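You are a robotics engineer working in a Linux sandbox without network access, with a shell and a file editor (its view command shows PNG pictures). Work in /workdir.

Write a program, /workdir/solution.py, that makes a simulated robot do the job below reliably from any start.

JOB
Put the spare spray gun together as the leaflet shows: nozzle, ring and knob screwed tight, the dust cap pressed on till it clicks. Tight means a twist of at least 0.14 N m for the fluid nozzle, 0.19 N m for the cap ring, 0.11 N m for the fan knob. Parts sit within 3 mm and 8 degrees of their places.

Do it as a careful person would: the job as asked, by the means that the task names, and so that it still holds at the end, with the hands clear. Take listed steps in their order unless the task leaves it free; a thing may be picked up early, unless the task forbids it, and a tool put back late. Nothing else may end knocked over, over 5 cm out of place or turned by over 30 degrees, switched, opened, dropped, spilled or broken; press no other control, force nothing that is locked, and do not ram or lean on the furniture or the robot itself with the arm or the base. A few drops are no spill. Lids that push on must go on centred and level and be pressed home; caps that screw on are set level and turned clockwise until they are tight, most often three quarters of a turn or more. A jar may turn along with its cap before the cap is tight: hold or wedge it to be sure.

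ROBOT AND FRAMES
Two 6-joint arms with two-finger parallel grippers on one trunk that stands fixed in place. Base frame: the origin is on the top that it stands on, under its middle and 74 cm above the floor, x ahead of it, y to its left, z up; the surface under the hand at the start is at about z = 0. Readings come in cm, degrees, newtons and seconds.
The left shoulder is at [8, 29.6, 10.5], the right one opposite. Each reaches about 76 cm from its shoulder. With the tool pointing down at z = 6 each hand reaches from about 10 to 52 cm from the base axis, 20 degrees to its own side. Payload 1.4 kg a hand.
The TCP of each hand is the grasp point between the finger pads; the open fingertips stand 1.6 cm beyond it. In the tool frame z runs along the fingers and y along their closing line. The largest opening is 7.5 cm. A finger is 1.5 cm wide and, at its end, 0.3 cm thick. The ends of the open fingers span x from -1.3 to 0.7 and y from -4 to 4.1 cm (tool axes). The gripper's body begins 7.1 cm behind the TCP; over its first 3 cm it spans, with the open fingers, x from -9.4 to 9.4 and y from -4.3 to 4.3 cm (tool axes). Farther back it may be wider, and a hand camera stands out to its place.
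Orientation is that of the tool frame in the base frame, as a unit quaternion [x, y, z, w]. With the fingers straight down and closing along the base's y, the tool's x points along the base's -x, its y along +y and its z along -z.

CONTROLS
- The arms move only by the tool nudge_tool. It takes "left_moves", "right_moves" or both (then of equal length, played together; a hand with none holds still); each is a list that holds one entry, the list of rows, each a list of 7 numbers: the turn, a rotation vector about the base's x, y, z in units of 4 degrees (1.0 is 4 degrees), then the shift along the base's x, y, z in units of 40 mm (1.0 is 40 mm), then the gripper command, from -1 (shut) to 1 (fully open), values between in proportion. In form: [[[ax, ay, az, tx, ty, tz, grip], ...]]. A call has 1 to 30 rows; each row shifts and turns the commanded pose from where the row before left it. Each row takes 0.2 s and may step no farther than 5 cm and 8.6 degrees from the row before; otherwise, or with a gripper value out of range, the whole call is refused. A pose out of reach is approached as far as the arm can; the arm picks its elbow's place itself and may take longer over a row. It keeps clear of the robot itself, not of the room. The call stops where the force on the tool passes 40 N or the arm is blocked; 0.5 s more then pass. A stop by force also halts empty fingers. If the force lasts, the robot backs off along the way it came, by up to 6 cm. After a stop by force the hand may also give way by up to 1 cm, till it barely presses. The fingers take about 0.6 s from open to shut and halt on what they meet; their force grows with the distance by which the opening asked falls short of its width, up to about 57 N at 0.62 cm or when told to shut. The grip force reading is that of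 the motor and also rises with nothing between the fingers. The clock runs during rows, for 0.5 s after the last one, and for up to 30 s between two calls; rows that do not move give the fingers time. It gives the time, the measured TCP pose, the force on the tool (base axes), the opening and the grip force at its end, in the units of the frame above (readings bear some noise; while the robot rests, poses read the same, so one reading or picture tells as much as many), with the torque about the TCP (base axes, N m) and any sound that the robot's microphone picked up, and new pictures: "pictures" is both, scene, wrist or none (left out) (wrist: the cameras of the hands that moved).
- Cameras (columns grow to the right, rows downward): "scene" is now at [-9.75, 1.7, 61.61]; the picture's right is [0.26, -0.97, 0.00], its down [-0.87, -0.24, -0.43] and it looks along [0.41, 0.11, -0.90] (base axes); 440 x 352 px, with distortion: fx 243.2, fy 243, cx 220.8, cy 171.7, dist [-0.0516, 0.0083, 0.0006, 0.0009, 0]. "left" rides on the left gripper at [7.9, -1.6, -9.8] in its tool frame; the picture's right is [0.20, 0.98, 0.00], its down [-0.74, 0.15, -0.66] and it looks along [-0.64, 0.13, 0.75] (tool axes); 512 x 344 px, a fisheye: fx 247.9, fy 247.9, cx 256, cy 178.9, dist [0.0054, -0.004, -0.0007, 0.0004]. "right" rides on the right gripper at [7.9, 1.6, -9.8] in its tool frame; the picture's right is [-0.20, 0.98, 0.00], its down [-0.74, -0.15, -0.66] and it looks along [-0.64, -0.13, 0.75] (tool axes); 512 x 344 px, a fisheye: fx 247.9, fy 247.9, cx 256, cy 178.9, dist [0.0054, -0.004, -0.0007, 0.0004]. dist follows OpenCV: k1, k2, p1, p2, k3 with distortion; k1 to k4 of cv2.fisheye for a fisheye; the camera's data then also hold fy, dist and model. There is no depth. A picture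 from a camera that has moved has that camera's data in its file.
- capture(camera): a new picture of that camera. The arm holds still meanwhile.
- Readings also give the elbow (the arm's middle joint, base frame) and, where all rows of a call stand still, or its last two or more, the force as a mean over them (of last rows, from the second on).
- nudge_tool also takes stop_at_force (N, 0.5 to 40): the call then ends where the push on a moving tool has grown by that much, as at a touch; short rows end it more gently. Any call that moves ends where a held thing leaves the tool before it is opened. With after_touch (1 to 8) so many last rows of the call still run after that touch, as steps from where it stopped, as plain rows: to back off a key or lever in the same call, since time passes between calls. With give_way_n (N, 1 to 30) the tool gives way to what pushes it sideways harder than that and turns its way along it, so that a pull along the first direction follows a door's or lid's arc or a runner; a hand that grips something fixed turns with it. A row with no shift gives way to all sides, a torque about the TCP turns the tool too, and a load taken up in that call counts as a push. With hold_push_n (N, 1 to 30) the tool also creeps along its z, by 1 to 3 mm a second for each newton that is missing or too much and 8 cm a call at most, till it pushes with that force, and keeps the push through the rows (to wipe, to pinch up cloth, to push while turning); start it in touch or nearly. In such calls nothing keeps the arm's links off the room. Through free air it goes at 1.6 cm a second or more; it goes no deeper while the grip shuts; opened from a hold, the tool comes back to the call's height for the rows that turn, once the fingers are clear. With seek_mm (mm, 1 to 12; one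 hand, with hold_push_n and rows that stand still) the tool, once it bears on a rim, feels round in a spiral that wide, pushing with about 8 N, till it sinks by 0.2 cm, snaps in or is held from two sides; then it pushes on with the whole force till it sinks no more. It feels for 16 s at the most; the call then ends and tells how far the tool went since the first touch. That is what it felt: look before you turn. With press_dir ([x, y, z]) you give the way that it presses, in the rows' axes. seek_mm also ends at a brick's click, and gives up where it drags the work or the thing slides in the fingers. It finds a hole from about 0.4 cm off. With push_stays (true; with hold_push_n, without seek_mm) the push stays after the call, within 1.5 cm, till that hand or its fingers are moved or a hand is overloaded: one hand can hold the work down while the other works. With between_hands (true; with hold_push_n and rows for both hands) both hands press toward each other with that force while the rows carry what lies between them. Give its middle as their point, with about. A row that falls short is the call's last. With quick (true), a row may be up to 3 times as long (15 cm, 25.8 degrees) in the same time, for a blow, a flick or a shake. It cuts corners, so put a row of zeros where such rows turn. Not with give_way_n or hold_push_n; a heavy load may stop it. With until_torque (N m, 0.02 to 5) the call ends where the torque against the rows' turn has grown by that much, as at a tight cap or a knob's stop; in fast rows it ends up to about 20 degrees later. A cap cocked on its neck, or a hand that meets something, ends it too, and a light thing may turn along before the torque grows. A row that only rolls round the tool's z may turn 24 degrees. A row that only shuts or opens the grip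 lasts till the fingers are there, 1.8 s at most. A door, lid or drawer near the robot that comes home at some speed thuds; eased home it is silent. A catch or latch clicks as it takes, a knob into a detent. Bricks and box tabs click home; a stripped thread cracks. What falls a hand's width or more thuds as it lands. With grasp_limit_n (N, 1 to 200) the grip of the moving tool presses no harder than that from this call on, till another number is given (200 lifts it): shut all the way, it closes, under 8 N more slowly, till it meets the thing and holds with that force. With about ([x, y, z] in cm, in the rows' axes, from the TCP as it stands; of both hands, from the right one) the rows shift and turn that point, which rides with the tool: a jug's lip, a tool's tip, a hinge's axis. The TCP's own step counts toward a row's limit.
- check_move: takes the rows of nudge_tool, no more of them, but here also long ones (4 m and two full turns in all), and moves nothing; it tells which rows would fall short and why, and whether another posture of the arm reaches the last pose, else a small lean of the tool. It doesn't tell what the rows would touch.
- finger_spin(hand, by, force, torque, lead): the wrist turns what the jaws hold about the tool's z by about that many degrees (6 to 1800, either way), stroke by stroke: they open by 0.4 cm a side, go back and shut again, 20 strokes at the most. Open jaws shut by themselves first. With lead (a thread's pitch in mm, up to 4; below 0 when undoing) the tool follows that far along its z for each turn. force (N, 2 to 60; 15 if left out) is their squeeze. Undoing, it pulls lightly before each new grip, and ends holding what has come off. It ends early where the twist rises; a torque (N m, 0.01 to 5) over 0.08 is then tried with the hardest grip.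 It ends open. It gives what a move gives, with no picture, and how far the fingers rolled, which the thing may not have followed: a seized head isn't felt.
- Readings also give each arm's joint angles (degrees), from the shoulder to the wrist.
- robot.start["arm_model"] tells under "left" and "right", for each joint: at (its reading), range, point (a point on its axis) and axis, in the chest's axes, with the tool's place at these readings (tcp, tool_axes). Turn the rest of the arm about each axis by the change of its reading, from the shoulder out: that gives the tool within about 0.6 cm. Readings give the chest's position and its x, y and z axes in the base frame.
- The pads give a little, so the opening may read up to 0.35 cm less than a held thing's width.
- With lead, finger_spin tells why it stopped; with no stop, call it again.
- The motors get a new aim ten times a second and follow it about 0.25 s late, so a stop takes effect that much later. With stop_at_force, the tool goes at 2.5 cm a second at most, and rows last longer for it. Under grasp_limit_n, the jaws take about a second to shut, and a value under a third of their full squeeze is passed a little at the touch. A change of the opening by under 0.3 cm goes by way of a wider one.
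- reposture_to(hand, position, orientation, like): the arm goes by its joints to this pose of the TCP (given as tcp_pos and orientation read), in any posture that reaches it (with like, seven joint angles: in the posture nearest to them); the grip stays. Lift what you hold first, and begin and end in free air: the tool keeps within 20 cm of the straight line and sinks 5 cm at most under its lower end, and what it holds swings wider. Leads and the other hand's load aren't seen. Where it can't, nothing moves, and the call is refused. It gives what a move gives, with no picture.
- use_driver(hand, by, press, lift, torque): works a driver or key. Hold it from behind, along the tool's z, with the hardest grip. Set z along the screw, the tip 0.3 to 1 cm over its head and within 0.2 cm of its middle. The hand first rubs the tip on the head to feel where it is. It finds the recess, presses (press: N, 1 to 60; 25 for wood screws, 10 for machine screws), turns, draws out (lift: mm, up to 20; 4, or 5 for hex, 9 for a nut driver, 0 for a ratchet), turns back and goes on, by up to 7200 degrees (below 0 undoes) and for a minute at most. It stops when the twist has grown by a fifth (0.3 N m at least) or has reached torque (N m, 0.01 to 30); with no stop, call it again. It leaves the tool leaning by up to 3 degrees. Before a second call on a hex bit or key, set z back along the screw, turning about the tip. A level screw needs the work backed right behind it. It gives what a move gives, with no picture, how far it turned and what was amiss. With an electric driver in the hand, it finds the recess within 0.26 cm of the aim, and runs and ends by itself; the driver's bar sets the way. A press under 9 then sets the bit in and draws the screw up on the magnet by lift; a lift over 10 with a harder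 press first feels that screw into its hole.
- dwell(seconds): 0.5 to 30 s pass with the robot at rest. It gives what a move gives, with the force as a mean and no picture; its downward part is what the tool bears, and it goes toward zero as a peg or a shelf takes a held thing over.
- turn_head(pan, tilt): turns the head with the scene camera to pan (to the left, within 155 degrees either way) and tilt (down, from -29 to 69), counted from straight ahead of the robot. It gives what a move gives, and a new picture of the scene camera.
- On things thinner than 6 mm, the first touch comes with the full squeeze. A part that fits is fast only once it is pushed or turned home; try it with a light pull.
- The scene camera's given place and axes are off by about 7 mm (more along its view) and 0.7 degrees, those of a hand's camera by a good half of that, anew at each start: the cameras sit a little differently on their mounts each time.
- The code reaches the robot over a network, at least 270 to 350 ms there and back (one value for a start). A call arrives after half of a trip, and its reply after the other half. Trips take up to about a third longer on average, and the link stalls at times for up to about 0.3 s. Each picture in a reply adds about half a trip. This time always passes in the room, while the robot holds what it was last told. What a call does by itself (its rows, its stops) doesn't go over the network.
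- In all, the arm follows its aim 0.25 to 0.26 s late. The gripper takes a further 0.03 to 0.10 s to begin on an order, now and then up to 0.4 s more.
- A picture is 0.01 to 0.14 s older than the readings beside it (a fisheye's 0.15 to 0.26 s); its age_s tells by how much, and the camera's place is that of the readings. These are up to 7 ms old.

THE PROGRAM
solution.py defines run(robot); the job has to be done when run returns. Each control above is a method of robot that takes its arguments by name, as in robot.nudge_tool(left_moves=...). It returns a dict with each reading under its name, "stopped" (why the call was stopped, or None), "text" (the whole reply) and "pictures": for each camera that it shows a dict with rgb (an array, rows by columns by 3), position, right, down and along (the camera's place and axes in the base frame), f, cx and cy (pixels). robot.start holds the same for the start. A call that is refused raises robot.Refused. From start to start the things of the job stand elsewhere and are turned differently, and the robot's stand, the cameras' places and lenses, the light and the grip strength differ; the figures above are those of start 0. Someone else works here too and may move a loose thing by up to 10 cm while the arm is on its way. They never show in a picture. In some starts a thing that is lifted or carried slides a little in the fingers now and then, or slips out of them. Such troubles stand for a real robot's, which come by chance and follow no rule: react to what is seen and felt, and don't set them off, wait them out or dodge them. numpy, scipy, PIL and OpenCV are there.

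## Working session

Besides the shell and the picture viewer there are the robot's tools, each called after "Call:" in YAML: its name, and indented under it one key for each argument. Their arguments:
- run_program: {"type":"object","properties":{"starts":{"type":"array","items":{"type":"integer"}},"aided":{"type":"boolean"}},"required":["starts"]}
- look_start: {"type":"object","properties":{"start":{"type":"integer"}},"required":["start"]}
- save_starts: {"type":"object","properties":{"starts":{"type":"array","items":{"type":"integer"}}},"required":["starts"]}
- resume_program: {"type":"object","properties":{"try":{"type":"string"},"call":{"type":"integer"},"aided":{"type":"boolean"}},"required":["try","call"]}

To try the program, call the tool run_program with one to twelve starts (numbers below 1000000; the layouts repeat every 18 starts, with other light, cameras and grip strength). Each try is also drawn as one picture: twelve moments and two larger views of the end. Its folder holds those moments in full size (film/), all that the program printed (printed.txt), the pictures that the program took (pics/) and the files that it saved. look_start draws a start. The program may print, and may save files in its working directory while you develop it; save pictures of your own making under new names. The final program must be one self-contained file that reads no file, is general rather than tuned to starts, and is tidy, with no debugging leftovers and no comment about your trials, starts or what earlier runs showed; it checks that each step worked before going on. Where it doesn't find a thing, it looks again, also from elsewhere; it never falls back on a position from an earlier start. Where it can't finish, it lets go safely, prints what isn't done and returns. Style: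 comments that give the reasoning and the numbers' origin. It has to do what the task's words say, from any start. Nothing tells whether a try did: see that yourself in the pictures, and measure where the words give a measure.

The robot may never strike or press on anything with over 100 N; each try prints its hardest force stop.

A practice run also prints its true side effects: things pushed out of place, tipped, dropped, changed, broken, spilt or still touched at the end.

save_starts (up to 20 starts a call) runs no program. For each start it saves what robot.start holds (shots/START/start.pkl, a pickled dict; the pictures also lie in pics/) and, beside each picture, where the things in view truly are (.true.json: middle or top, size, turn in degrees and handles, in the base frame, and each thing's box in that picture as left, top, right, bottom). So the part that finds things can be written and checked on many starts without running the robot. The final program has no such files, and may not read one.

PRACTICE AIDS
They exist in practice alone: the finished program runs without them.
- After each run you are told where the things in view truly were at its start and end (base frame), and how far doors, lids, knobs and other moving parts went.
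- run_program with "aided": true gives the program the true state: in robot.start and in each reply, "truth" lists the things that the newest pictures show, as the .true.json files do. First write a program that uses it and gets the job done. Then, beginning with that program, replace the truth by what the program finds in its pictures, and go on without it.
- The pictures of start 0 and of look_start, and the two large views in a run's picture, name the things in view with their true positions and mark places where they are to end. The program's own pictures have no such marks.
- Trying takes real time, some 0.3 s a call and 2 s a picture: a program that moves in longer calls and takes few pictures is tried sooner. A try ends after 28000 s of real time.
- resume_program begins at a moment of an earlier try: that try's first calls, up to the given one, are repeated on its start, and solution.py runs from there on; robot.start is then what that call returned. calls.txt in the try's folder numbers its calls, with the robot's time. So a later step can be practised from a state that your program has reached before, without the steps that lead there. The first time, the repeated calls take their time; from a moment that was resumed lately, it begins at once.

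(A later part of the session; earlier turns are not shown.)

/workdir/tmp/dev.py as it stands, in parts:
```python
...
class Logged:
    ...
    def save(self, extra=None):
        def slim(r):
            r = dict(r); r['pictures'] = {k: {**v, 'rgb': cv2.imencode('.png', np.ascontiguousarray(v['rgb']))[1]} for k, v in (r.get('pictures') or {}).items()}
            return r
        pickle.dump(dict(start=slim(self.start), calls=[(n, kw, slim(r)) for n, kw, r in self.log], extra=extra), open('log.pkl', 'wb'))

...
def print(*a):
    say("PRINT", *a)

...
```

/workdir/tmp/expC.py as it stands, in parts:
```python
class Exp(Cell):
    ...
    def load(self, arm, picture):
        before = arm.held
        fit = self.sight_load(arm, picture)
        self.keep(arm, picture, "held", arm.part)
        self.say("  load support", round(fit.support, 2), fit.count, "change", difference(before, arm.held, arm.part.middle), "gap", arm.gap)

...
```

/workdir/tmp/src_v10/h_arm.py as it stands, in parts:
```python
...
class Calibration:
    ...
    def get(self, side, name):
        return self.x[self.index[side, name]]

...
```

```bash
cd /workdir; cat src/j_plan.py src/f_room.py src/e_kin.py
```

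```text
# ---------------------------------------------------------------- choosing grips

# The wrist cannot point straight down as high up as the gun's top, so the hand leans forward by a pitch.
# It closes on a part's sides, and keeps that pitch, and so the part upright, until it lets go.
PITCHES = np.arange(-40, 51, 5)
SWINGS = np.arange(-140, 141, 5)     # headings, counted from the way the arm reaches out
SLACK = 2.3                         # how much wider than a part the fingers open
TIP_CORNERS = vec((0.4, 0, 1.6), (0.7, 0, 1.3), (-0.62, 0, 1.6))
AT_GUN, AT_TABLE = ("gun", "stack"), ("table", "board")     # what the fingertips may touch there
# What a grip is worth, against 1 for the best, that only serves to put a part down again: better placed or stood up,
# just turned round, or held anyhow.
DETOUR, TURN_ROUND, SLANTING = 1e-3, 1e-5, 1e-8


def grip_on(part, T, heading, pitch):
    """The tool's pose for a part that lies so: the vertical through its waist runs up the middle of the blades."""
    R, waist = hand_axes(0, pitch), apply(T, Z * part.waist)
    tips = waist[2] - (part.waist - part.tip if lean_of(T) < 45 else 0.7)
    ahead = R[0] @ (0.009 * pitch - 0.08, 0, 1.3)
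    return pose((*waist[:2], max(tips, 0.05)), turn(Z * heading)) @ pose((-ahead, 0, -(TIP_CORNERS @ R[2]).min()), R)


def squared_up(part, T, heading):
    """The nearest heading at which the fingers close across a lying part, or on two flats of the nozzle."""
    if lies(T):
        return heading - wrap(heading - bearing(T[:, 2]), 180)
    return heading - wrap(heading + 90 - bearing(T[:, 0]), 60) if part is NOZZLE else heading


def room_round(arm, part, postures, touching=(), skip=()):
    """The clearance (cm) of a hand that is open round a part."""
    return arm.clearance(postures, [part.name, "berth", *skip], part.width + SLACK, touching)


def ease(arm, part, poses, rise, touching):
    """How well (over 0: feasible, up to 1) an arm can take these poses round a part, and go straight up from them."""
    flat = poses.reshape(-1, 4, 4)
    result = np.ones(len(flat))
    for lift in (0, rise):
        good = np.flatnonzero(result > 0)
        if len(good):
            postures, room = arm.solve(pose(lift * Z) @ flat[good])
            margins = [(room - 1.5) / 6, (room_round(arm, part, postures, touching) - 0.3) / 2,
                       (arm.chain.reach_left(postures) - 2) / 7]
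            if touching is not AT_GUN:
                # Away from the gun's top the hand is placed to some 5 mm only; a tight spot is the last resort.
                clear = room_round(arm, part, postures, skip=[*AT_TABLE, "stand"])
                margins.append(np.maximum((clear - 0.9) / 2, DETOUR * (clear - 0.3) / 2))
            result[good] = np.min([result[good], *margins], 0)
    return np.maximum(result, 0).reshape(poses.shape[:-2])


def in_view(arm, part, poses):
    """Tells (from 0.1 to 1) how freely the hand's camera sees what is between the fingertips at these poses."""
    line = np.linspace(Z, arm.mount[:3, 3], 10)[3:]
    points = np.einsum("...ij,bj->...bi", poses[..., :3, :3], line) + poses[..., None, :3, 3]
    return 0.1 + 0.9 * ramp(arm.room.distance(points, [part.name, "berth", "table"]).min(-1), 0.2, 1.5)


def spun_round(poses, spot, headings):
    """Poses for the heading 0, turned about the vertical through a spot to each of the headings."""
    return np.array([about(spot, Z * heading) for heading in headings]) @ np.array(poses)[:, None]


def widest(headings, eases):
    """The widest range of feasible headings, clockwise from above."""
    edges = np.flatnonzero(np.diff(np.r_[0, eases > 0.05, 0])).reshape(-1, 2)
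    if not len(edges):
        return 0.0, 0.0
    first, end = max(edges, key=np.diff)
    return headings[end - 1], headings[first]


# Among equals, the hand that faces the way the arm reaches out leaves most room for corrections.
FACING = 1 - 0.3 * (SWINGS / 140) ** 2
# A pitch of about 22 degrees gives the best pictures and leaves the wrist room.
LEANING = np.exp(-((PITCHES - 22) / 35) ** 2)


class Grips:
    """The ease, by pitch and heading, with which an arm can grip a part that lies so."""

    def __init__(self, arm, part, T, rise, touching):
        spot = apply(T, Z * part.waist)
        self.headings = bearing(spot - arm.chain.base) + SWINGS
        poses = spun_round([grip_on(part, T, 0, pitch) for pitch in PITCHES], spot, self.headings)
        self.ease = ease(arm, part, poses, rise, touching) * FACING * CHANCE.uniform(0.93, 1, poses.shape[:2])
        if touching is AT_GUN:
            self.ease[PITCHES < 5] = 0
        self.strokes = np.array([widest(self.headings, row) for row in self.ease])
        self.spans = self.strokes[:, 0] - self.strokes[:, 1]
        self.ease *= in_view(arm, part, poses)


def best_pick(arm, part, T, at_gun, gun_y):
    """The best (value, heading, pitch) for taking up a loose part. With over DETOUR it can go straight on the gun."""
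    grips = Grips(arm, part, T, 4, AT_TABLE)
    if part.lowest(T) < BOARD_TOP / 2:
        # The board's place is known only roughly, so a fingertip that seems to meet it is not ruled out.
        grips.ease = 0.1 * grips.ease + 0.9 * Grips(arm, part, T, 4, ["table"]).ease
    headings = squared_up(part, T, grips.headings)
    square = np.abs(headings - grips.headings) <= 2.5
    if lean_of(T) < 45:
        onward = np.tile(at_gun.ease.max(1)[:, None], len(headings))
        if part is AIR_CAP:
            # The heading at the gun has to bring the horns along its y.
            fits = np.abs(wrap(at_gun.headings - headings[:, None] + bearing(T[:, 0]) - gun_y, 180)) <= 2.5
            onward = (at_gun.ease[:, None] * fits).max(2)
        if part.turns:
            onward *= np.minimum(0.3 + at_gun.spans / 150, 1)[:, None]
        onward = np.maximum(onward, DETOUR) * LEANING[:, None]
    elif lies(T):
        # Turning the hand from one end of its pitches to the other stands a lying part up.
        top_ahead = np.cos(np.radians(headings - bearing(T[:, 2]))) > 0
        needed = PITCHES[:, None] + np.where(top_ahead, 1, -1) * lean_of(T)
        onward = np.maximum(DETOUR * ramp(np.abs(needed - 2.5), 62, 42), TURN_ROUND * LEANING[:, None])
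    else:
        onward = DETOUR * ramp(np.abs(PITCHES - 2.5), 15, 42)[:, None]
    # A slanting grip on a lying part is unsure, but may get it out of a corner.
    value = grips.ease * np.where(square, onward, SLANTING * lies(T))
    row, column = np.unravel_index(value.argmax(), value.shape)
    return value[row, column], np.where(square, headings, grips.headings)[column], PITCHES[row]


# ---------------------------------------------------------------- keeping clear

class Room:
    """The table and all that stands on it, as boxes and upright cylinders."""

    def __init__(self):
        self.things = {}

    def put(self, name, obstacles, T=np.eye(4)):
        self.things[name] = [(inv(T @ place), half, radius) for place, half, radius in obstacles]

    def distance(self, points, skip=()):
        points = points.astype(np.float32)
        best = np.full(points.shape[:-1], 99.0) if "table" in skip else points[..., 2].copy()
        for name, obstacles in self.things.items():
            for view, half, radius in obstacles if name not in skip else ():
                view = view.astype(np.float32)
                x, y, z = np.moveaxis(np.abs(points @ view[:3, :3].T + view[:3, 3]) - half.astype(np.float32), -1, 0)
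                side = np.hypot(np.maximum(x, 0), np.maximum(y, 0)) + np.minimum(np.maximum(x, y), 0) - radius
                d = np.hypot(np.maximum(side, 0), np.maximum(z, 0)) + np.minimum(np.maximum(side, z), 0)
                best = np.minimum(best, d)
        return best


# Degrees of each joint that move the hand about as far as one row may (4 cm or 8 degrees).
STRIDE = vec(5.5, 5.5, 6.5, 8, 8, 8)
# A little chance in each choice keeps a second try from repeating the first.
CHANCE = np.random.default_rng(0)


def between(a, b, fineness=1.0):
    """Postures on the straight way from a to b, without a."""
    n = max(1, int(np.ceil(np.linalg.norm((b - a) / STRIDE) * fineness)))
    return np.linspace(a, b, n + 1)[1:]


def route(clearance, start, goal, known, low, high, margin):
    """The corners of a short way between two postures, or None: a roadmap whose edges are checked on demand.

    Its nodes are random ones and the known ones; by these a hand can always leave the way it came.
    Near an end that is itself closer than the margin to something, the way only has to get no closer."""
    ends = np.array([start, goal])
    at_ends = np.minimum(clearance(ends), margin) - 0.2

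    def free(postures):
        away = np.linalg.norm((postures[:, None] - ends) / STRIDE, axis=2)
        return clearance(postures) >= np.minimum((at_ends + 0.7 * np.maximum(away - 0.5, 0)).min(1), margin)

    if free(between(start, goal, 3)).all():
        return ends
    for count, spread in ((200, 3), (500, 5), (900, 8)):
        along = np.clip(CHANCE.uniform(-0.3, 1.3, (count, 1)), 0, 1)
        aside = CHANCE.normal(size=(count, 6)) * STRIDE * spread * CHANCE.uniform(0.2, 1, (count, 1))
        nodes = np.vstack([known, np.clip(start + along * (goal - start) + aside, low + 3, high - 3)])
        nodes = np.vstack([ends, nodes[free(nodes)]])
        cost = np.linalg.norm((nodes[:, None] - nodes) / STRIDE, axis=2) + 1.5
        checked = set()
        for _ in range(count):
            lengths, before = dijkstra(cost, indices=0, return_predecessors=True)
            if np.isinf(lengths[1]):
                break
            path = [1]
            while path[0]:
                path.insert(0, before[path[0]])
            for i, j in zip(path, path[1:]):
                if (i, j) not in checked and not free(between(nodes[i], nodes[j], 3)).all():
                    cost[i, j] = cost[j, i] = 0
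                    break
                checked.add((i, j))
            else:
                return nodes[path]
    return None


# ---------------------------------------------------------------- kinematics

def hand_axes(heading, pitch):
    """The tool's axes when it leans forward by pitch from straight down, facing that heading."""
    return turn(Z * heading) @ turn(Y * (180 - pitch))


class Chain:
    """One arm's six joints (degrees), for many postures at once."""

    JOINTS = [0, 1, 3, 4, 5, 6]     # the third entry of the robot's lists is no joint

    def __init__(self, start, side):
        model = start["arm_model"][side]
        chest = pose(start["chest position"], np.array(start["chest axes"], float).T)
        self.at = np.array(model["at"], float)[self.JOINTS]
        self.low, self.high = np.array(model["range"], float)[self.JOINTS].T
        # Near the fifth joint's ends the wrist is straight, and rows no longer tell its other two joints where to go.
        self.low[4], self.high[4] = self.low[4] + 18, self.high[4] - 18
        self.points = apply(chest, model["point"])[self.JOINTS]
        self.axes = unit(np.array(model["axis"], float)[self.JOINTS] @ chest[:3, :3].T)
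        u, _, v = np.linalg.svd(np.array(model["tool_axes"], float).T)
        self.tool = chest @ pose(model["tcp"], u @ v)
        self.base = self.points[0] * (1, 1, 0)
        self.cross = np.cross(np.eye(3)[None], self.axes[:, None])

    def forward(self, q):
        """Tool poses, and each joint's point and axis."""
        a = np.radians(np.atleast_2d(q) - self.at)[..., None, None]
        turns = np.eye(3) + np.sin(a) * self.cross + (1 - np.cos(a)) * (self.cross @ self.cross)
        R, t = np.tile(np.eye(3), (len(a), 1, 1)), np.zeros((len(a), 3))
        points, axes = [], []
        for i, (point, axis) in enumerate(zip(self.points, self.axes)):
            points.append(R @ point + t)
            axes.append(R @ axis)
            R = R @ turns[:, i]
            t = points[-1] - R @ point
        T = np.tile(np.eye(4), (len(a), 1, 1))
        T[:, :3, :3], T[:, :3, 3] = R, t
        return T @ self.tool, np.stack(points, 1), np.stack(axes, 1)

    def jacobian(self, q):
        """The tool's shift (cm) and turn (degrees) for a degree of each joint."""
        T, points, axes = self.forward(q)
        return T, np.concatenate([np.radians(np.cross(axes, T[:, None, :3, 3] - points)), axes], 2).transpose(0, 2, 1)

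    def inverse(self, poses, seed=None):
        """Postures for these tool poses, and whether each was reached; the joints' ends are not heeded."""
        poses = np.asarray(poses).reshape(-1, 4, 4)
        if seed is None:
            q = np.tile(vec(0, 25, 80, 60, 90, 0), (len(poses), 1))
            wrist = poses[:, :3] @ vec(-4.4, 0, -16.5, 1)
            out = bearing((wrist - self.base).T)
            q[:, 0] = self.at[0] + self.axes[0, 2] * (out - bearing(self.points[4] - self.base))
            q[:, 5] = np.sign(self.axes[5] @ self.tool[:3, 2]) * wrap(out + 90 - bearing(poses[:, :2, 1].T))
        else:
            q = np.broadcast_to(seed, (len(poses), 6)).astype(float)
        for _ in range(25):
            error, J = self.miss(poses, q, 0.3)
            if np.abs(error).max() < 1e-3:
                break
            Jt = J.transpose(0, 2, 1)
            step = np.linalg.solve(Jt @ J + 1e-4 * np.eye(6), Jt @ error[..., None])[..., 0]
            q = q + step * np.minimum(1, 25 / (np.abs(step).max(1, keepdims=True) + 1e-9))
        return q, np.abs(error).max(1) < 0.02

    def miss(self, poses, q, cm_per_degree):
        """By how much the postures miss the poses, and the Jacobians, with turns weighed against shifts."""
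        T, J = self.jacobian(q)
        turns = Rotation.from_matrix(poses[:, :3, :3] @ T[:, :3, :3].transpose(0, 2, 1)).as_rotvec(degrees=True)
        weight = np.repeat([1, cm_per_degree], 3)
        return np.hstack([poses[:, :3, 3] - T[:, :3, 3], turns]) * weight, J * weight[:, None]

    def posture(self, joints, T):
        """The joints' readings (in steps of 0.1 degrees), refined by the finer reading of the tool's pose."""
        q = np.array(joints, float)[self.JOINTS]
        (model,), (J,) = self.jacobian(q)
        error = np.r_[T[:3, 3] - model[:3, 3], rotvec(T[:3, :3] @ model[:3, :3].T)]
        weighted = J.T / vec(0.006, 0.006, 0.006, 0.035, 0.035, 0.035) ** 2
        return q + np.linalg.solve(weighted @ J + np.eye(6) / 0.03 ** 2, weighted @ error)

    def reach_left(self, q):
        """How much farther (cm) the wrist could get from the shoulder."""
        shoulder, elbow, wrist = np.moveaxis(self.forward(q)[1][:, 1:4], 1, 0)
        upper, fore, both = np.linalg.norm([elbow - shoulder, wrist - elbow, wrist - shoulder], axis=2)
        return upper + fore - both

    def links(self, q):
        """The base, upper arm, forearm and wrist as rods: (one end, other end, radius)."""
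        _, p, axes = self.forward(q)
        foot = np.broadcast_to(self.base, p[:, 0].shape)
        return [(foot, p[:, 1], 5.0), (p[:, 1], p[:, 2], 4.6), (p[:, 2], p[:, 3], 5.0),
                (p[:, 4] - 4 * axes[:, 4] * np.sign(((p[:, 4] - p[:, 5]) * axes[:, 4]).sum(1))[:, None], p[:, 4], 4.0)]


def rod_distance(points, a, b):
    """Distance of points (postures x points x 3) from rods (postures x 3)."""
    d, ab = points - a[:, None], (b - a)[:, None]
    t = np.clip((d * ab).sum(-1) / (ab * ab).sum(-1), 0, 1)
    return np.linalg.norm(d - t[..., None] * ab, axis=-1)
```

```bash
cd /workdir/runs/047_start160; ls; ls pics | tail -70 | head -70 | tr '\n' ' '; awk '$0 ~ /./' calls.txt | sed -n '340,400p' | cut -c1-200
```

```text
calls.txt
film
film.png
pics
printed.txt
solution.py
399_right.json 399_right.png 401_right.json 401_right.png 411_right.json 411_right.png 413_right.json 413_right.png 415_right.json 415_right.png 429_right.json 429_right.png 431_right.json 431_right.png 442_right.json 442_right.png 444_right.json 444_right.png 454_right.json 454_right.png 456_right.json 456_right.png 466_right.json 466_right.png 468_right.json 468_right.png 479_right.json 479_right.png 481_right.json 481_right.png 491_right.json 491_right.png 493_right.json 493_right.png 504_right.json 504_right.png 506_right.json 506_right.png 516_right.json 516_right.png 518_right.json 518_right.png 527_right.json 527_right.png 529_right.json 529_right.png 540_right.json 540_right.png 542_right.json 542_right.png 552_right.json 552_right.png 554_right.json 554_right.png 563_right.json 563_right.png 566_right.json 566_right.png 576_right.json 576_right.png 578_right.json 578_right.png 586_right.json 586_right.png 588_right.json 588_right.png 598_right.json 598_right.png 601_right.json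 601_right.png 340 727.5 s nudge_tool
341 727.8 s capture
342 729.8 s nudge_tool
343 730.1 s capture
344 731.7 s nudge_tool
345 733.1 s nudge_tool
346 734.3 s nudge_tool
347 736.6 s nudge_tool
348 738.5 s nudge_tool
349 740.1 s nudge_tool
350 740.5 s capture
351 744.3 s nudge_tool
352 744.6 s capture
353 746.8 s nudge_tool
354 747.4 s capture
355 748.9 s nudge_tool
356 750.2 s nudge_tool
357 751.5 s nudge_tool
358 752.8 s nudge_tool
359 754.6 s nudge_tool
360 756.5 s nudge_tool
361 757.5 s nudge_tool
362 759.0 s nudge_tool
363 760.7 s nudge_tool
364 761.0 s capture
365 766.1 s nudge_tool
366 766.4 s capture
367 768.6 s nudge_tool
368 768.9 s capture
369 770.5 s nudge_tool
370 771.8 s nudge_tool
371 773.0 s nudge_tool
372 774.9 s nudge_tool
373 780.8 s nudge_tool
374 785.3 s nudge_tool
375 787.8 s nudge_tool
376 789.2 s nudge_tool
377 790.7 s nudge_tool
378 792.6 s nudge_tool
379 794.2 s nudge_tool
380 796.7 s nudge_tool
381 797.0 s capture
382 799.0 s nudge_tool
383 799.3 s capture
384 800.9 s nudge_tool
385 802.1 s nudge_tool
386 803.4 s nudge_tool
387 805.9 s nudge_tool
388 807.3 s nudge_tool
389 808.8 s nudge_tool
390 810.3 s nudge_tool
391 812.4 s nudge_tool
392 815.6 s nudge_tool
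393 815.9 s capture
394 817.9 s nudge_tool
395 818.3 s capture
396 819.8 s nudge_tool
397 821.1 s nudge_tool
398 822.4 s nudge_tool
399 825.0 s nudge_tool
400 826.5 s nudge_tool
```

```bash
cd /workdir; cat src/h_arm.py
```

```text
# ---------------------------------------------------------------- calibration

class Calibration:
    """A Kalman filter for the gun's place and for what makes each hand lie elsewhere than it is read.

    Joint offsets, a slightly tilted base and the camera's seat explain the gun's looks from all sides
    to 0.4 mm. What is left is the slack: it holds only near the posture where it was seen."""

    SPREADS = {"offset": (1.2, 1, 1, 3, 2, 2.5), "slack": (0.1, 0.05, 0.05, 0.06, 0.09, 0.09),
               "base": (0.3, 0.3, 0.2, 0.6, 0.6, 0.01), "mount": (0.4, 0.4, 0.4, 0.4, 0.4, 0.4)}

    def __init__(self):
        names = [(side, name) for side in ("left", "right") for name in self.SPREADS]
        self.index = {key: slice(3 + 6 * i, 9 + 6 * i) for i, key in enumerate(names)}
        self.spread = np.concatenate([(1, 1, 2), *(self.SPREADS[name] for _, name in names)])
        self.begin(np.eye(4))

    def begin(self, gun):
        """Forgets all but this rough pose of the gun."""
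        self.x, self.P = np.zeros(len(self.spread)), np.diag(self.spread ** 2)
        self.x[:3] = *gun[:2, 3], bearing(gun[:, 0])

    def get(self, side, name):
        return self.x[self.index[side, name]]

    def forget_slack(self, side, degrees_moved):
        keep = np.ones(len(self.x))
        keep[self.index[side, "slack"]] = 0.8 * np.exp(-degrees_moved / 8)
        self.x *= keep
        self.P = self.P * np.outer(keep, keep) + np.diag((1 - keep ** 2) * self.spread ** 2)

    def update(self, residual, noise):
        """Takes in a measurement, unless it is too unlikely. residual() must work from self.x."""
        before = self.x.copy()
        for _ in range(2):
            here, r, H = self.x.copy(), residual(), []
            for step in 1e-3 * np.eye(len(here)):
                self.x = here + step
                H.append((r - residual()) / 1e-3)
            H = np.array(H).T
            S = H @ self.P @ H.T + noise
            surprise = r + H @ (here - before)
            gain = self.P @ H.T @ np.linalg.inv(S)
            self.x = before + gain @ surprise
        if surprise @ np.linalg.solve(S, surprise) > 60:
            self.x = before
            return False
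        self.P = self.P - gain @ S @ gain.T
        return True


# ---------------------------------------------------------------- one arm

class Setback(Exception):
    """A step did not work out, and things have to be looked at again."""


OPEN = 7.5
# The arm folded up over its base, fingers ahead and about 30 cm high. One arm waits so while the other works.
FOLDED = vec(0, -25, 80, 75, 90, 0)
# Friction lets each motor rest this far (degrees) behind its aim; from back-and-forth steps.
DEAD_BAND = vec(0.22, 0.42, 0.5, 0.35, 0.3, 0.33)
# The base joint bears no weight, so its link floats in the gear's play.
PLAY = vec(0.13, 0, 0, 0, 0, 0)
# N m for a degree between aim and joint; from the force readings while pressing.
STIFFNESS = np.radians(vec(80, 80, 80, 40, 10, 10))


class Arm:
    """Moves one arm. Postures are those of the motors; poses are true ones, by the calibration."""

    def __init__(self, robot, side, room, calibration, sounds):
        self.robot, self.side, self.room, self.calibration, self.sounds = robot, side, room, calibration, sounds
        self.chain = Chain(robot.start, side)
        self.nominal_mount = nominal_mount(side)
        self.other = None
        self.part, self.held = None, None       # what the hand holds, and its pose in the tool's frame
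        self.setbacks = 0                       # how many there were since it took that up
        self.link = self.chain.at.copy()
        self.read(robot.start)
        self.aim, self.centre, self.seen_from = self.q.copy(), np.zeros(6), self.q.copy()
        self.opening = self.sent_opening = OPEN
        self.calibrated = False
        self.trail, self.barred = [FOLDED], []  # the corners of its ways so far, and postures at which it was held up

    def read(self, reply):
        def value(name):
            return reply[f"{self.side}_{name}"]
        T = pose(value("tcp_pos"), Rotation.from_quat(value("orientation")).as_matrix())
        self.q = self.chain.posture(value("joint angles"), T)
        self.link = np.clip(self.link, self.q - PLAY, self.q + PLAY)
        self.gap, self.force, self.moment = value("finger_gap"), vec(*value("ft_force")), vec(*value("moment"))
        self.listen(reply)

    def listen(self, reply):
        self.sounds.extend(re.findall("snap|click|pop", str(reply.get("heard"))))

    def hold(self, part, T):
        self.part, self.held, self.setbacks = part, inv(self.tool) @ T, 0

    # -- where things are

    def errors(self):
        """What has to be added to the joints' readings, and the motion from the arm's read base to its true one."""
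        offset, slack, base = (self.calibration.get(self.side, name) for name in ("offset", "slack", "base"))
        return offset + slack, pose(base[:3]) @ about(self.chain.base, base[3:])

    @property
    def mount(self):
        return moved(self.nominal_mount, self.calibration.get(self.side, "mount"), np.zeros(3))

    def tools(self, postures):
        offset, base = self.errors()
        return base @ self.chain.forward(postures + offset)[0]

    @property
    def tool(self):
        return self.tools(self.link)[0]

    @property
    def heading(self):
        return bearing(self.tool[:, 1]) - 90

    @property
    def camera(self):
        return self.tool @ self.mount

    def solve(self, poses, seed=None):
        """Postures for these poses, and how many degrees each keeps from the joints' ends (-99: none)."""
        offset, base = self.errors()
        q, reached = self.chain.inverse(inv(base) @ poses, seed)
        q = q - offset
        return q, np.where(reached, np.minimum(q - self.chain.low, self.chain.high - q).min(1), -99)

    def balls(self, postures, gap=None):
        """Middles and radii of balls that cover the hand, with its load, and of those that cover the arm."""
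        hand = hand_balls(self.gap if gap is None else gap, self.nominal_mount[:3, 3])
        if self.part:
            load = *apply(self.held, self.part.middle), np.hypot(self.part.radius, self.part.height / 2)
            hand = np.vstack([load, hand])
        T = self.tools(postures)
        rods = list(zip(self.chain.links(postures), (2, 6, 6, 2)))
        return ((np.einsum("nij,bj->nbi", T[:, :3, :3], hand[:, :3]) + T[:, None, :3, 3], hand[:, 3]),
                (np.concatenate([np.linspace(a, b, n, axis=1) for (a, b, _), n in rods], 1),
                 np.concatenate([np.full(n, r) for (_, _, r), n in rods])))

    def clearance(self, postures, skip=(), gap=None, touching=()):
        """How far (cm) the arm keeps from the room, from its own base and from the other, folded, arm.

        The things in skip do not count; those in touching count for all but the fingertips and the load."""
        postures = np.atleast_2d(postures)
        (hand, hand_radii), (arm, arm_radii) = self.balls(postures, gap)
        points, radii = np.concatenate([hand, arm[:, 4:]], 1), np.r_[hand_radii, arm_radii[4:]]
        n = TIP_BALLS + bool(self.part)
        best = np.minimum((self.room.distance(points[:, :n], (*skip, *touching)) - radii[:n]).min(1),
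                          (self.room.distance(points[:, n:], skip) - radii[n:]).min(1))
        for a, b, radius in self.chain.links(postures)[:2]:
            best = np.minimum(best, (rod_distance(hand, a, b) - hand_radii - radius).min(1))
        for middles, other_radii in self.other.balls(FOLDED[None], OPEN):
            apart = cdist(points.reshape(-1, 3), middles[0]).reshape(*points.shape[:2], -1)
            best = np.minimum(best, (apart - other_radii - radii[:, None]).min((1, 2)) - 1.5)
        for q in self.barred:
            best = np.minimum(best, 1.5 * np.linalg.norm((postures - q) / STRIDE, axis=1) - 2)
        return best

    # -- moving

    def play(self, aims, **options):
        """Sends the motors through these aims, a row each, after the fingers have gone to their opening.

        Tells why the robot stopped, if it did."""
        aims = [*aims] if self.opening == self.sent_opening else [self.aim, *aims]
        ends = np.vstack([self.aim, aims])
        T = self.chain.forward(ends)[0]
        # A row may shift by 5 cm and turn by 8.6 degrees.
        sizes = [max(np.linalg.norm((b - a)[:3, 3]) / 4.6, np.linalg.norm(rotvec(b @ inv(a))) / 8.1)
                 for a, b in zip(T, T[1:])]
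        aims = np.vstack([np.linspace(a, b, int(size) + 2)[1:] for a, b, size in zip(ends, ends[1:], sizes)])
        self.sent_opening = self.opening
        grip = float(np.clip(2 * self.opening / OPEN - 1, -1, 1))
        for i in range(0, len(aims), 30):
            chunk = aims[i:i + 30]
            T = self.chain.forward(np.vstack([self.aim, chunk]))[0]
            rows = [[*(rotvec(b[:3, :3] @ a[:3, :3].T) / 4).tolist(), *((b - a)[:3, 3] / 4).tolist(), grip]
                    for a, b in zip(T, T[1:])]
            motor = self.q
            for aim in chunk - self.centre:
                motor = np.clip(motor, aim - DEAD_BAND, aim + DEAD_BAND)
                self.link = np.clip(self.link, motor - PLAY, motor + PLAY)
            reply = self.robot.nudge_tool(**{f"{self.side}_moves": [rows]}, **options)
            self.read(reply)
            # A row that falls short ends the call as a stop does, and the next rows count from where the hand is.
            stopped = "fell short" if "out of reach" in reply["text"] else reply["stopped"]
            self.aim = self.q + self.centre if stopped else chunk[-1].copy()
            if stopped:
                if "fell short" in stopped or "blocked" in stopped:
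                    self.barred.append(self.q)
                return stopped
        return None

    def learn_centre(self, before, gain):
        """After a move through free air: a motor that turned rests at the trailing end of its dead band."""
        behind, turned = self.aim - self.q, self.q - before
        self.centre = np.clip(self.centre, behind - DEAD_BAND, behind + DEAD_BAND)
        self.centre += gain * (np.abs(turned) > 0.12) * (behind - np.sign(turned) * DEAD_BAND - self.centre)

    @property
    def lead(self):
        """Where each aim stands in its dead band, from -1 to 1."""
        return (self.aim - self.centre - self.link) / (DEAD_BAND + PLAY)

    def aims_for(self, postures):
        """Aims that take the links through these postures, leading each by its friction and play."""
        lead, aims = self.lead, []
        for q, step in zip(postures, np.diff(np.vstack([self.link, postures]), axis=0)):
            lead = np.clip(lead + step / 0.05, -1, 1)
            aims.append(q + self.centre + lead * (DEAD_BAND + PLAY))
        return np.clip(aims + aims[-1:], self.chain.low + 0.1, self.chain.high - 0.1)

    def follow(self, postures, free=True):
        """Goes through these postures; free says that nothing touches the hand at their end."""
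        before = np.vstack([self.q, postures])[max(len(postures) - 2, 0)]
        stopped = self.play(self.aims_for(postures))
        if stopped:
            raise Setback(f"the {self.side} arm {stopped}")
        if free:
            self.learn_centre(before, 0.6 if len(postures) > 1 else 0.9)

    def travel(self, goal, margin=2.5):
        """Goes to a posture by a free way, if need be with less than the margin (cm)."""
        for margin in (margin, 1.2):
            way = route(self.clearance, self.q, goal, self.trail[-40:], self.chain.low, self.chain.high, margin)
            if way is not None:
                break
        else:
            raise Setback(f"the {self.side} arm found no free way")
        self.trail.extend(way[1:])
        legs = [between(a, b, 1.25) for a, b in zip(way, way[1:])]
        # Short steps at each corner keep the lagging arm from cutting it.
        self.follow(np.vstack([np.vstack([leg[:-1], 0.75 * leg[-1] + 0.25 * np.vstack([a, leg])[-2], leg[-1]])
                               for a, leg in zip(way, legs)]))

    def postures(self, poses, seed):
        """Postures that take the tool through these poses.

        Where a joint would pass its end, it stays there, and the hand keeps its place but leans a little."""
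        offset, base = self.errors()
        low, high = self.chain.low + 0.7, self.chain.high - 0.7
        postures = []
        for T in poses:
            (seed,), (room,) = self.solve(T, seed)
            if room < -12:
                raise Setback(f"a pose is out of the {self.side} arm's reach")
            q = np.clip(seed, low, high)
            for _ in range(3 if room < 0.7 else 0):
                (error,), (J,) = self.chain.miss((inv(base) @ T)[None], q + offset, 0.02)
                q = np.clip(q + np.linalg.pinv(J * (q > low) * (q < high)) @ error, low, high)
            postures.append(q)
        return np.array(postures)

    def go(self, goal, margin=2.0):
        self.travel(self.postures([goal], None)[0], margin)

    def glide(self, goal, step=1.0, free=True):
        """Takes the tool straight to a pose, in rows of so many cm (or four times as many degrees)."""
        here, centre = self.tool, self.centre
        shift, spin = goal[:3, 3] - here[:3, 3], rotvec(goal[:3, :3] @ here[:3, :3].T)
        n = int(max(np.linalg.norm(shift), np.linalg.norm(spin) / 4) / step) + 1
        self.follow(self.postures([pose(here[:3, 3] + t * shift, turn(t * spin) @ here[:3, :3])
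                                   for t in np.linspace(0, 1, n + 1)[1:]], self.q), free)
        if free and np.linalg.norm((goal - self.tool)[:3, 3]) > 1.5:
            self.held_back(centre)

    def held_back(self, centre):
        """What the last moves seemed to tell of the arm's sag came from a touch, so the old figure is restored."""
        self.centre = centre
        self.relax()
        raise Setback(f"something holds the {self.side} hand back")

    @property
    def point(self):
        """What has to be placed exactly, in the tool's frame: the load's underside, or the fingertips."""
        return self.held[:3, 3] if self.part else Z * 1.3

    def jacobian(self):
        """That point's shift (cm) and the tool's turn (degrees) for a degree of each joint."""
        (T,), (J,) = self.chain.jacobian(self.link + self.errors()[0])
        return np.vstack([J[:3] + np.radians(np.cross(J[3:].T, T[:3, :3] @ self.point)).T, J[3:]])

    def settle(self, goal, within=(0.06, 0.06, 0.12), tries=5):
        """Corrects the pose till the readings put the point within so many cm of its goal.

        A joint that goes on the way it went lands within about 0.05 degrees, one that turns back within 0.18.
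        So each step moves those joints only that promise the least error."""
        weight, centre = vec(*(0.06 / np.asarray(within)), 0.05, 0.05, 0.04), self.centre
        # The steps are reckoned as linear, which holds for small turns only.
        if np.linalg.norm(rotvec(goal @ inv(self.tool))) > 6:
            self.glide(goal)
        for _ in range(tries):
            error = np.r_[apply(goal, self.point) - apply(self.tool, self.point), rotvec(goal @ inv(self.tool))]
            if np.all(np.abs(error) < (*within, 2, 2, 2)):
                break
            J, best = self.jacobian() * weight[:, None], (np.inf, None)
            for chosen in np.ndindex((2,) * 6):
                step = np.linalg.pinv(J * chosen) @ (error * weight) * chosen
                doubt = np.where(step * self.lead > 0.5 * np.abs(step), 0.05, 0.18) * chosen
                cost = ((J @ step - error * weight) ** 2).sum() + ((J * doubt) ** 2).sum()
                best = min(best, (cost, step), key=lambda option: option[0])
            if not best[1].any():
                break
            step = best[1] + 0.05 * np.sign(best[1]) * (np.abs(best[1]) < 0.05)
            self.follow([np.clip(self.link + step, self.chain.low + 0.7, self.chain.high - 0.7)])
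        if np.linalg.norm(apply(goal, self.point) - apply(self.tool, self.point)) > 0.6:
            self.held_back(centre)

    def give(self, force):
        """How far (degrees) the aims have to lie beyond the joints for the point to push with this force (N)."""
        return np.degrees(self.jacobian()[:3].T @ force) / 100 / STIFFNESS

    def relax(self):
        """Takes the aims back to where the arm is, so that it no longer pushes."""
        self.play([self.q + self.centre])

    def set_fingers(self, opening, **options):
        self.opening = opening
        self.play([self.aim], **options)

    def picture(self):
        if np.any(self.q != self.seen_from):
            self.calibration.forget_slack(self.side, np.linalg.norm(self.q - self.seen_from))
        self.seen_from = self.q.copy()
        reply = self.robot.capture(camera=self.side)
        self.listen(reply)
        return Picture(reply["pictures"][self.side])
```

```bash
cd /workdir/runs/047_start160; ls pics | grep png | tr '\n' ' ' | tail -c 900; echo; grep -n capture calls.txt | sed -n '75,105p' | cut -d: -f2 | tr '\n' ';'; python - <<'E'
import glob,json
for f in sorted(glob.glob('pics/*.json'))[70:100]:
    d=json.load(open(f)); print(f,[round(v,1) for v in d.get('position',[])], d.get('time_s'))
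E
```

```text
3_left.png 256_left.png 258_left.png 260_left.png 267_left.png 269_left.png 271_left.png 275_left.png 286_left.png 289_left.png 291_left.png 334_left.png 336_left.png 338_left.png 340_left.png 345_left.png 347_left.png 350_left.png 352_left.png 359_left.png 361_left.png 363_left.png 375_right.png 377_right.png 379_right.png 381_right.png 383_right.png 385_right.png 387_right.png 389_right.png 397_right.png 399_right.png 401_right.png 411_right.png 413_right.png 415_right.png 429_right.png 431_right.png 442_right.png 444_right.png 454_right.png 456_right.png 466_right.png 468_right.png 479_right.png 481_right.png 491_right.png 493_right.png 504_right.png 506_right.png 516_right.png 518_right.png 527_right.png 529_right.png 540_right.png 542_right.png 552_right.png 554_right.png 563_right.png 566_right.png 576_right.png 578_right.png 586_right.png 588_right.png 598_right.png 601_right.png 
352 744.6 s capture;354 747.4 s capture;364 761.0 s capture;366 766.4 s capture;368 768.9 s capture;381 797.0 s capture;383 799.3 s capture;393 815.9 s capture;395 818.3 s capture;405 834.8 s capture;407 837.2 s capture;417 853.7 s capture;419 856.0 s capture;429 872.6 s capture;431 874.9 s capture;441 891.0 s capture;443 893.2 s capture;453 909.8 s capture;455 912.1 s capture;465 928.9 s capture;467 931.2 s capture;476 946.2 s capture;478 948.7 s capture;488 965.1 s capture;490 967.5 s capture;500 983.8 s capture;502 986.1 s capture;511 1001.5 s capture;513 1003.8 s capture;523 1020.4 s capture;525 1022.7 s capture;pics/379_right.json [25.7, -8.9, 15.3] None
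pics/381_right.json [12.9, 4.0, 26.0] None
pics/383_right.json [18.3, 6.1, 26.2] None
pics/385_right.json [35.3, -1.6, 9.8] None
pics/387_right.json [35.5, -0.8, 7.0] None
pics/389_right.json [35.5, -1.0, 4.7] None
pics/397_right.json [35.7, -1.2, 8.0] None
pics/399_right.json [22.9, 1.6, 20.4] None
pics/401_right.json [23.1, 1.4, 18.6] None
pics/411_right.json [23.3, 1.6, 19.6] None
pics/413_right.json [33.0, -1.3, 19.3] None
pics/415_right.json [32.9, -1.0, 15.9] None
pics/429_right.json [33.0, -1.3, 18.9] None
pics/431_right.json [32.9, -1.1, 16.2] None
pics/442_right.json [33.0, -1.3, 19.2] None
pics/444_right.json [33.1, -1.4, 15.6] None
pics/454_right.json [33.1, -1.0, 18.6] None
pics/456_right.json [32.9, -1.1, 15.6] None
pics/466_right.json [32.9, -1.4, 19.0] None
pics/468_right.json [33.0, -1.1, 15.6] None
pics/479_right.json [33.1, -1.4, 18.7] None
pics/481_right.json [32.8, -1.1, 15.8] None
pics/491_right.json [33.2, -1.5, 19.0] None
pics/493_right.json [32.7, -1.1, 15.5] None
pics/504_right.json [33.1, -1.5, 19.1] None
pics/506_right.json [32.9, -1.1, 15.8] None
pics/516_right.json [33.0, -1.4, 19.1] None
pics/518_right.json [32.9, -1.2, 15.7] None
pics/527_right.json [32.9, -1.4, 19.2] None
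pics/529_right.json [33.0, -1.3, 15.9] None
```

```bash
cd /workdir/runs/047_start160; python - <<'E'
from PIL import Image, ImageDraw
ims=[389,397,399,401,411,413,415,429,431]
W=Image.new('RGB',(512*3,344*3))
for i,n in enumerate(ims):
    im=Image.open(f'pics/{n}_right.png').convert('RGB'); ImageDraw.Draw(im).text((5,5),str(n),fill=(255,0,0))
    W.paste(im,(512*(i%3),344*(i//3)))
W.save('/workdir/tmp/m.png')
E
```

```text
(no output)
```

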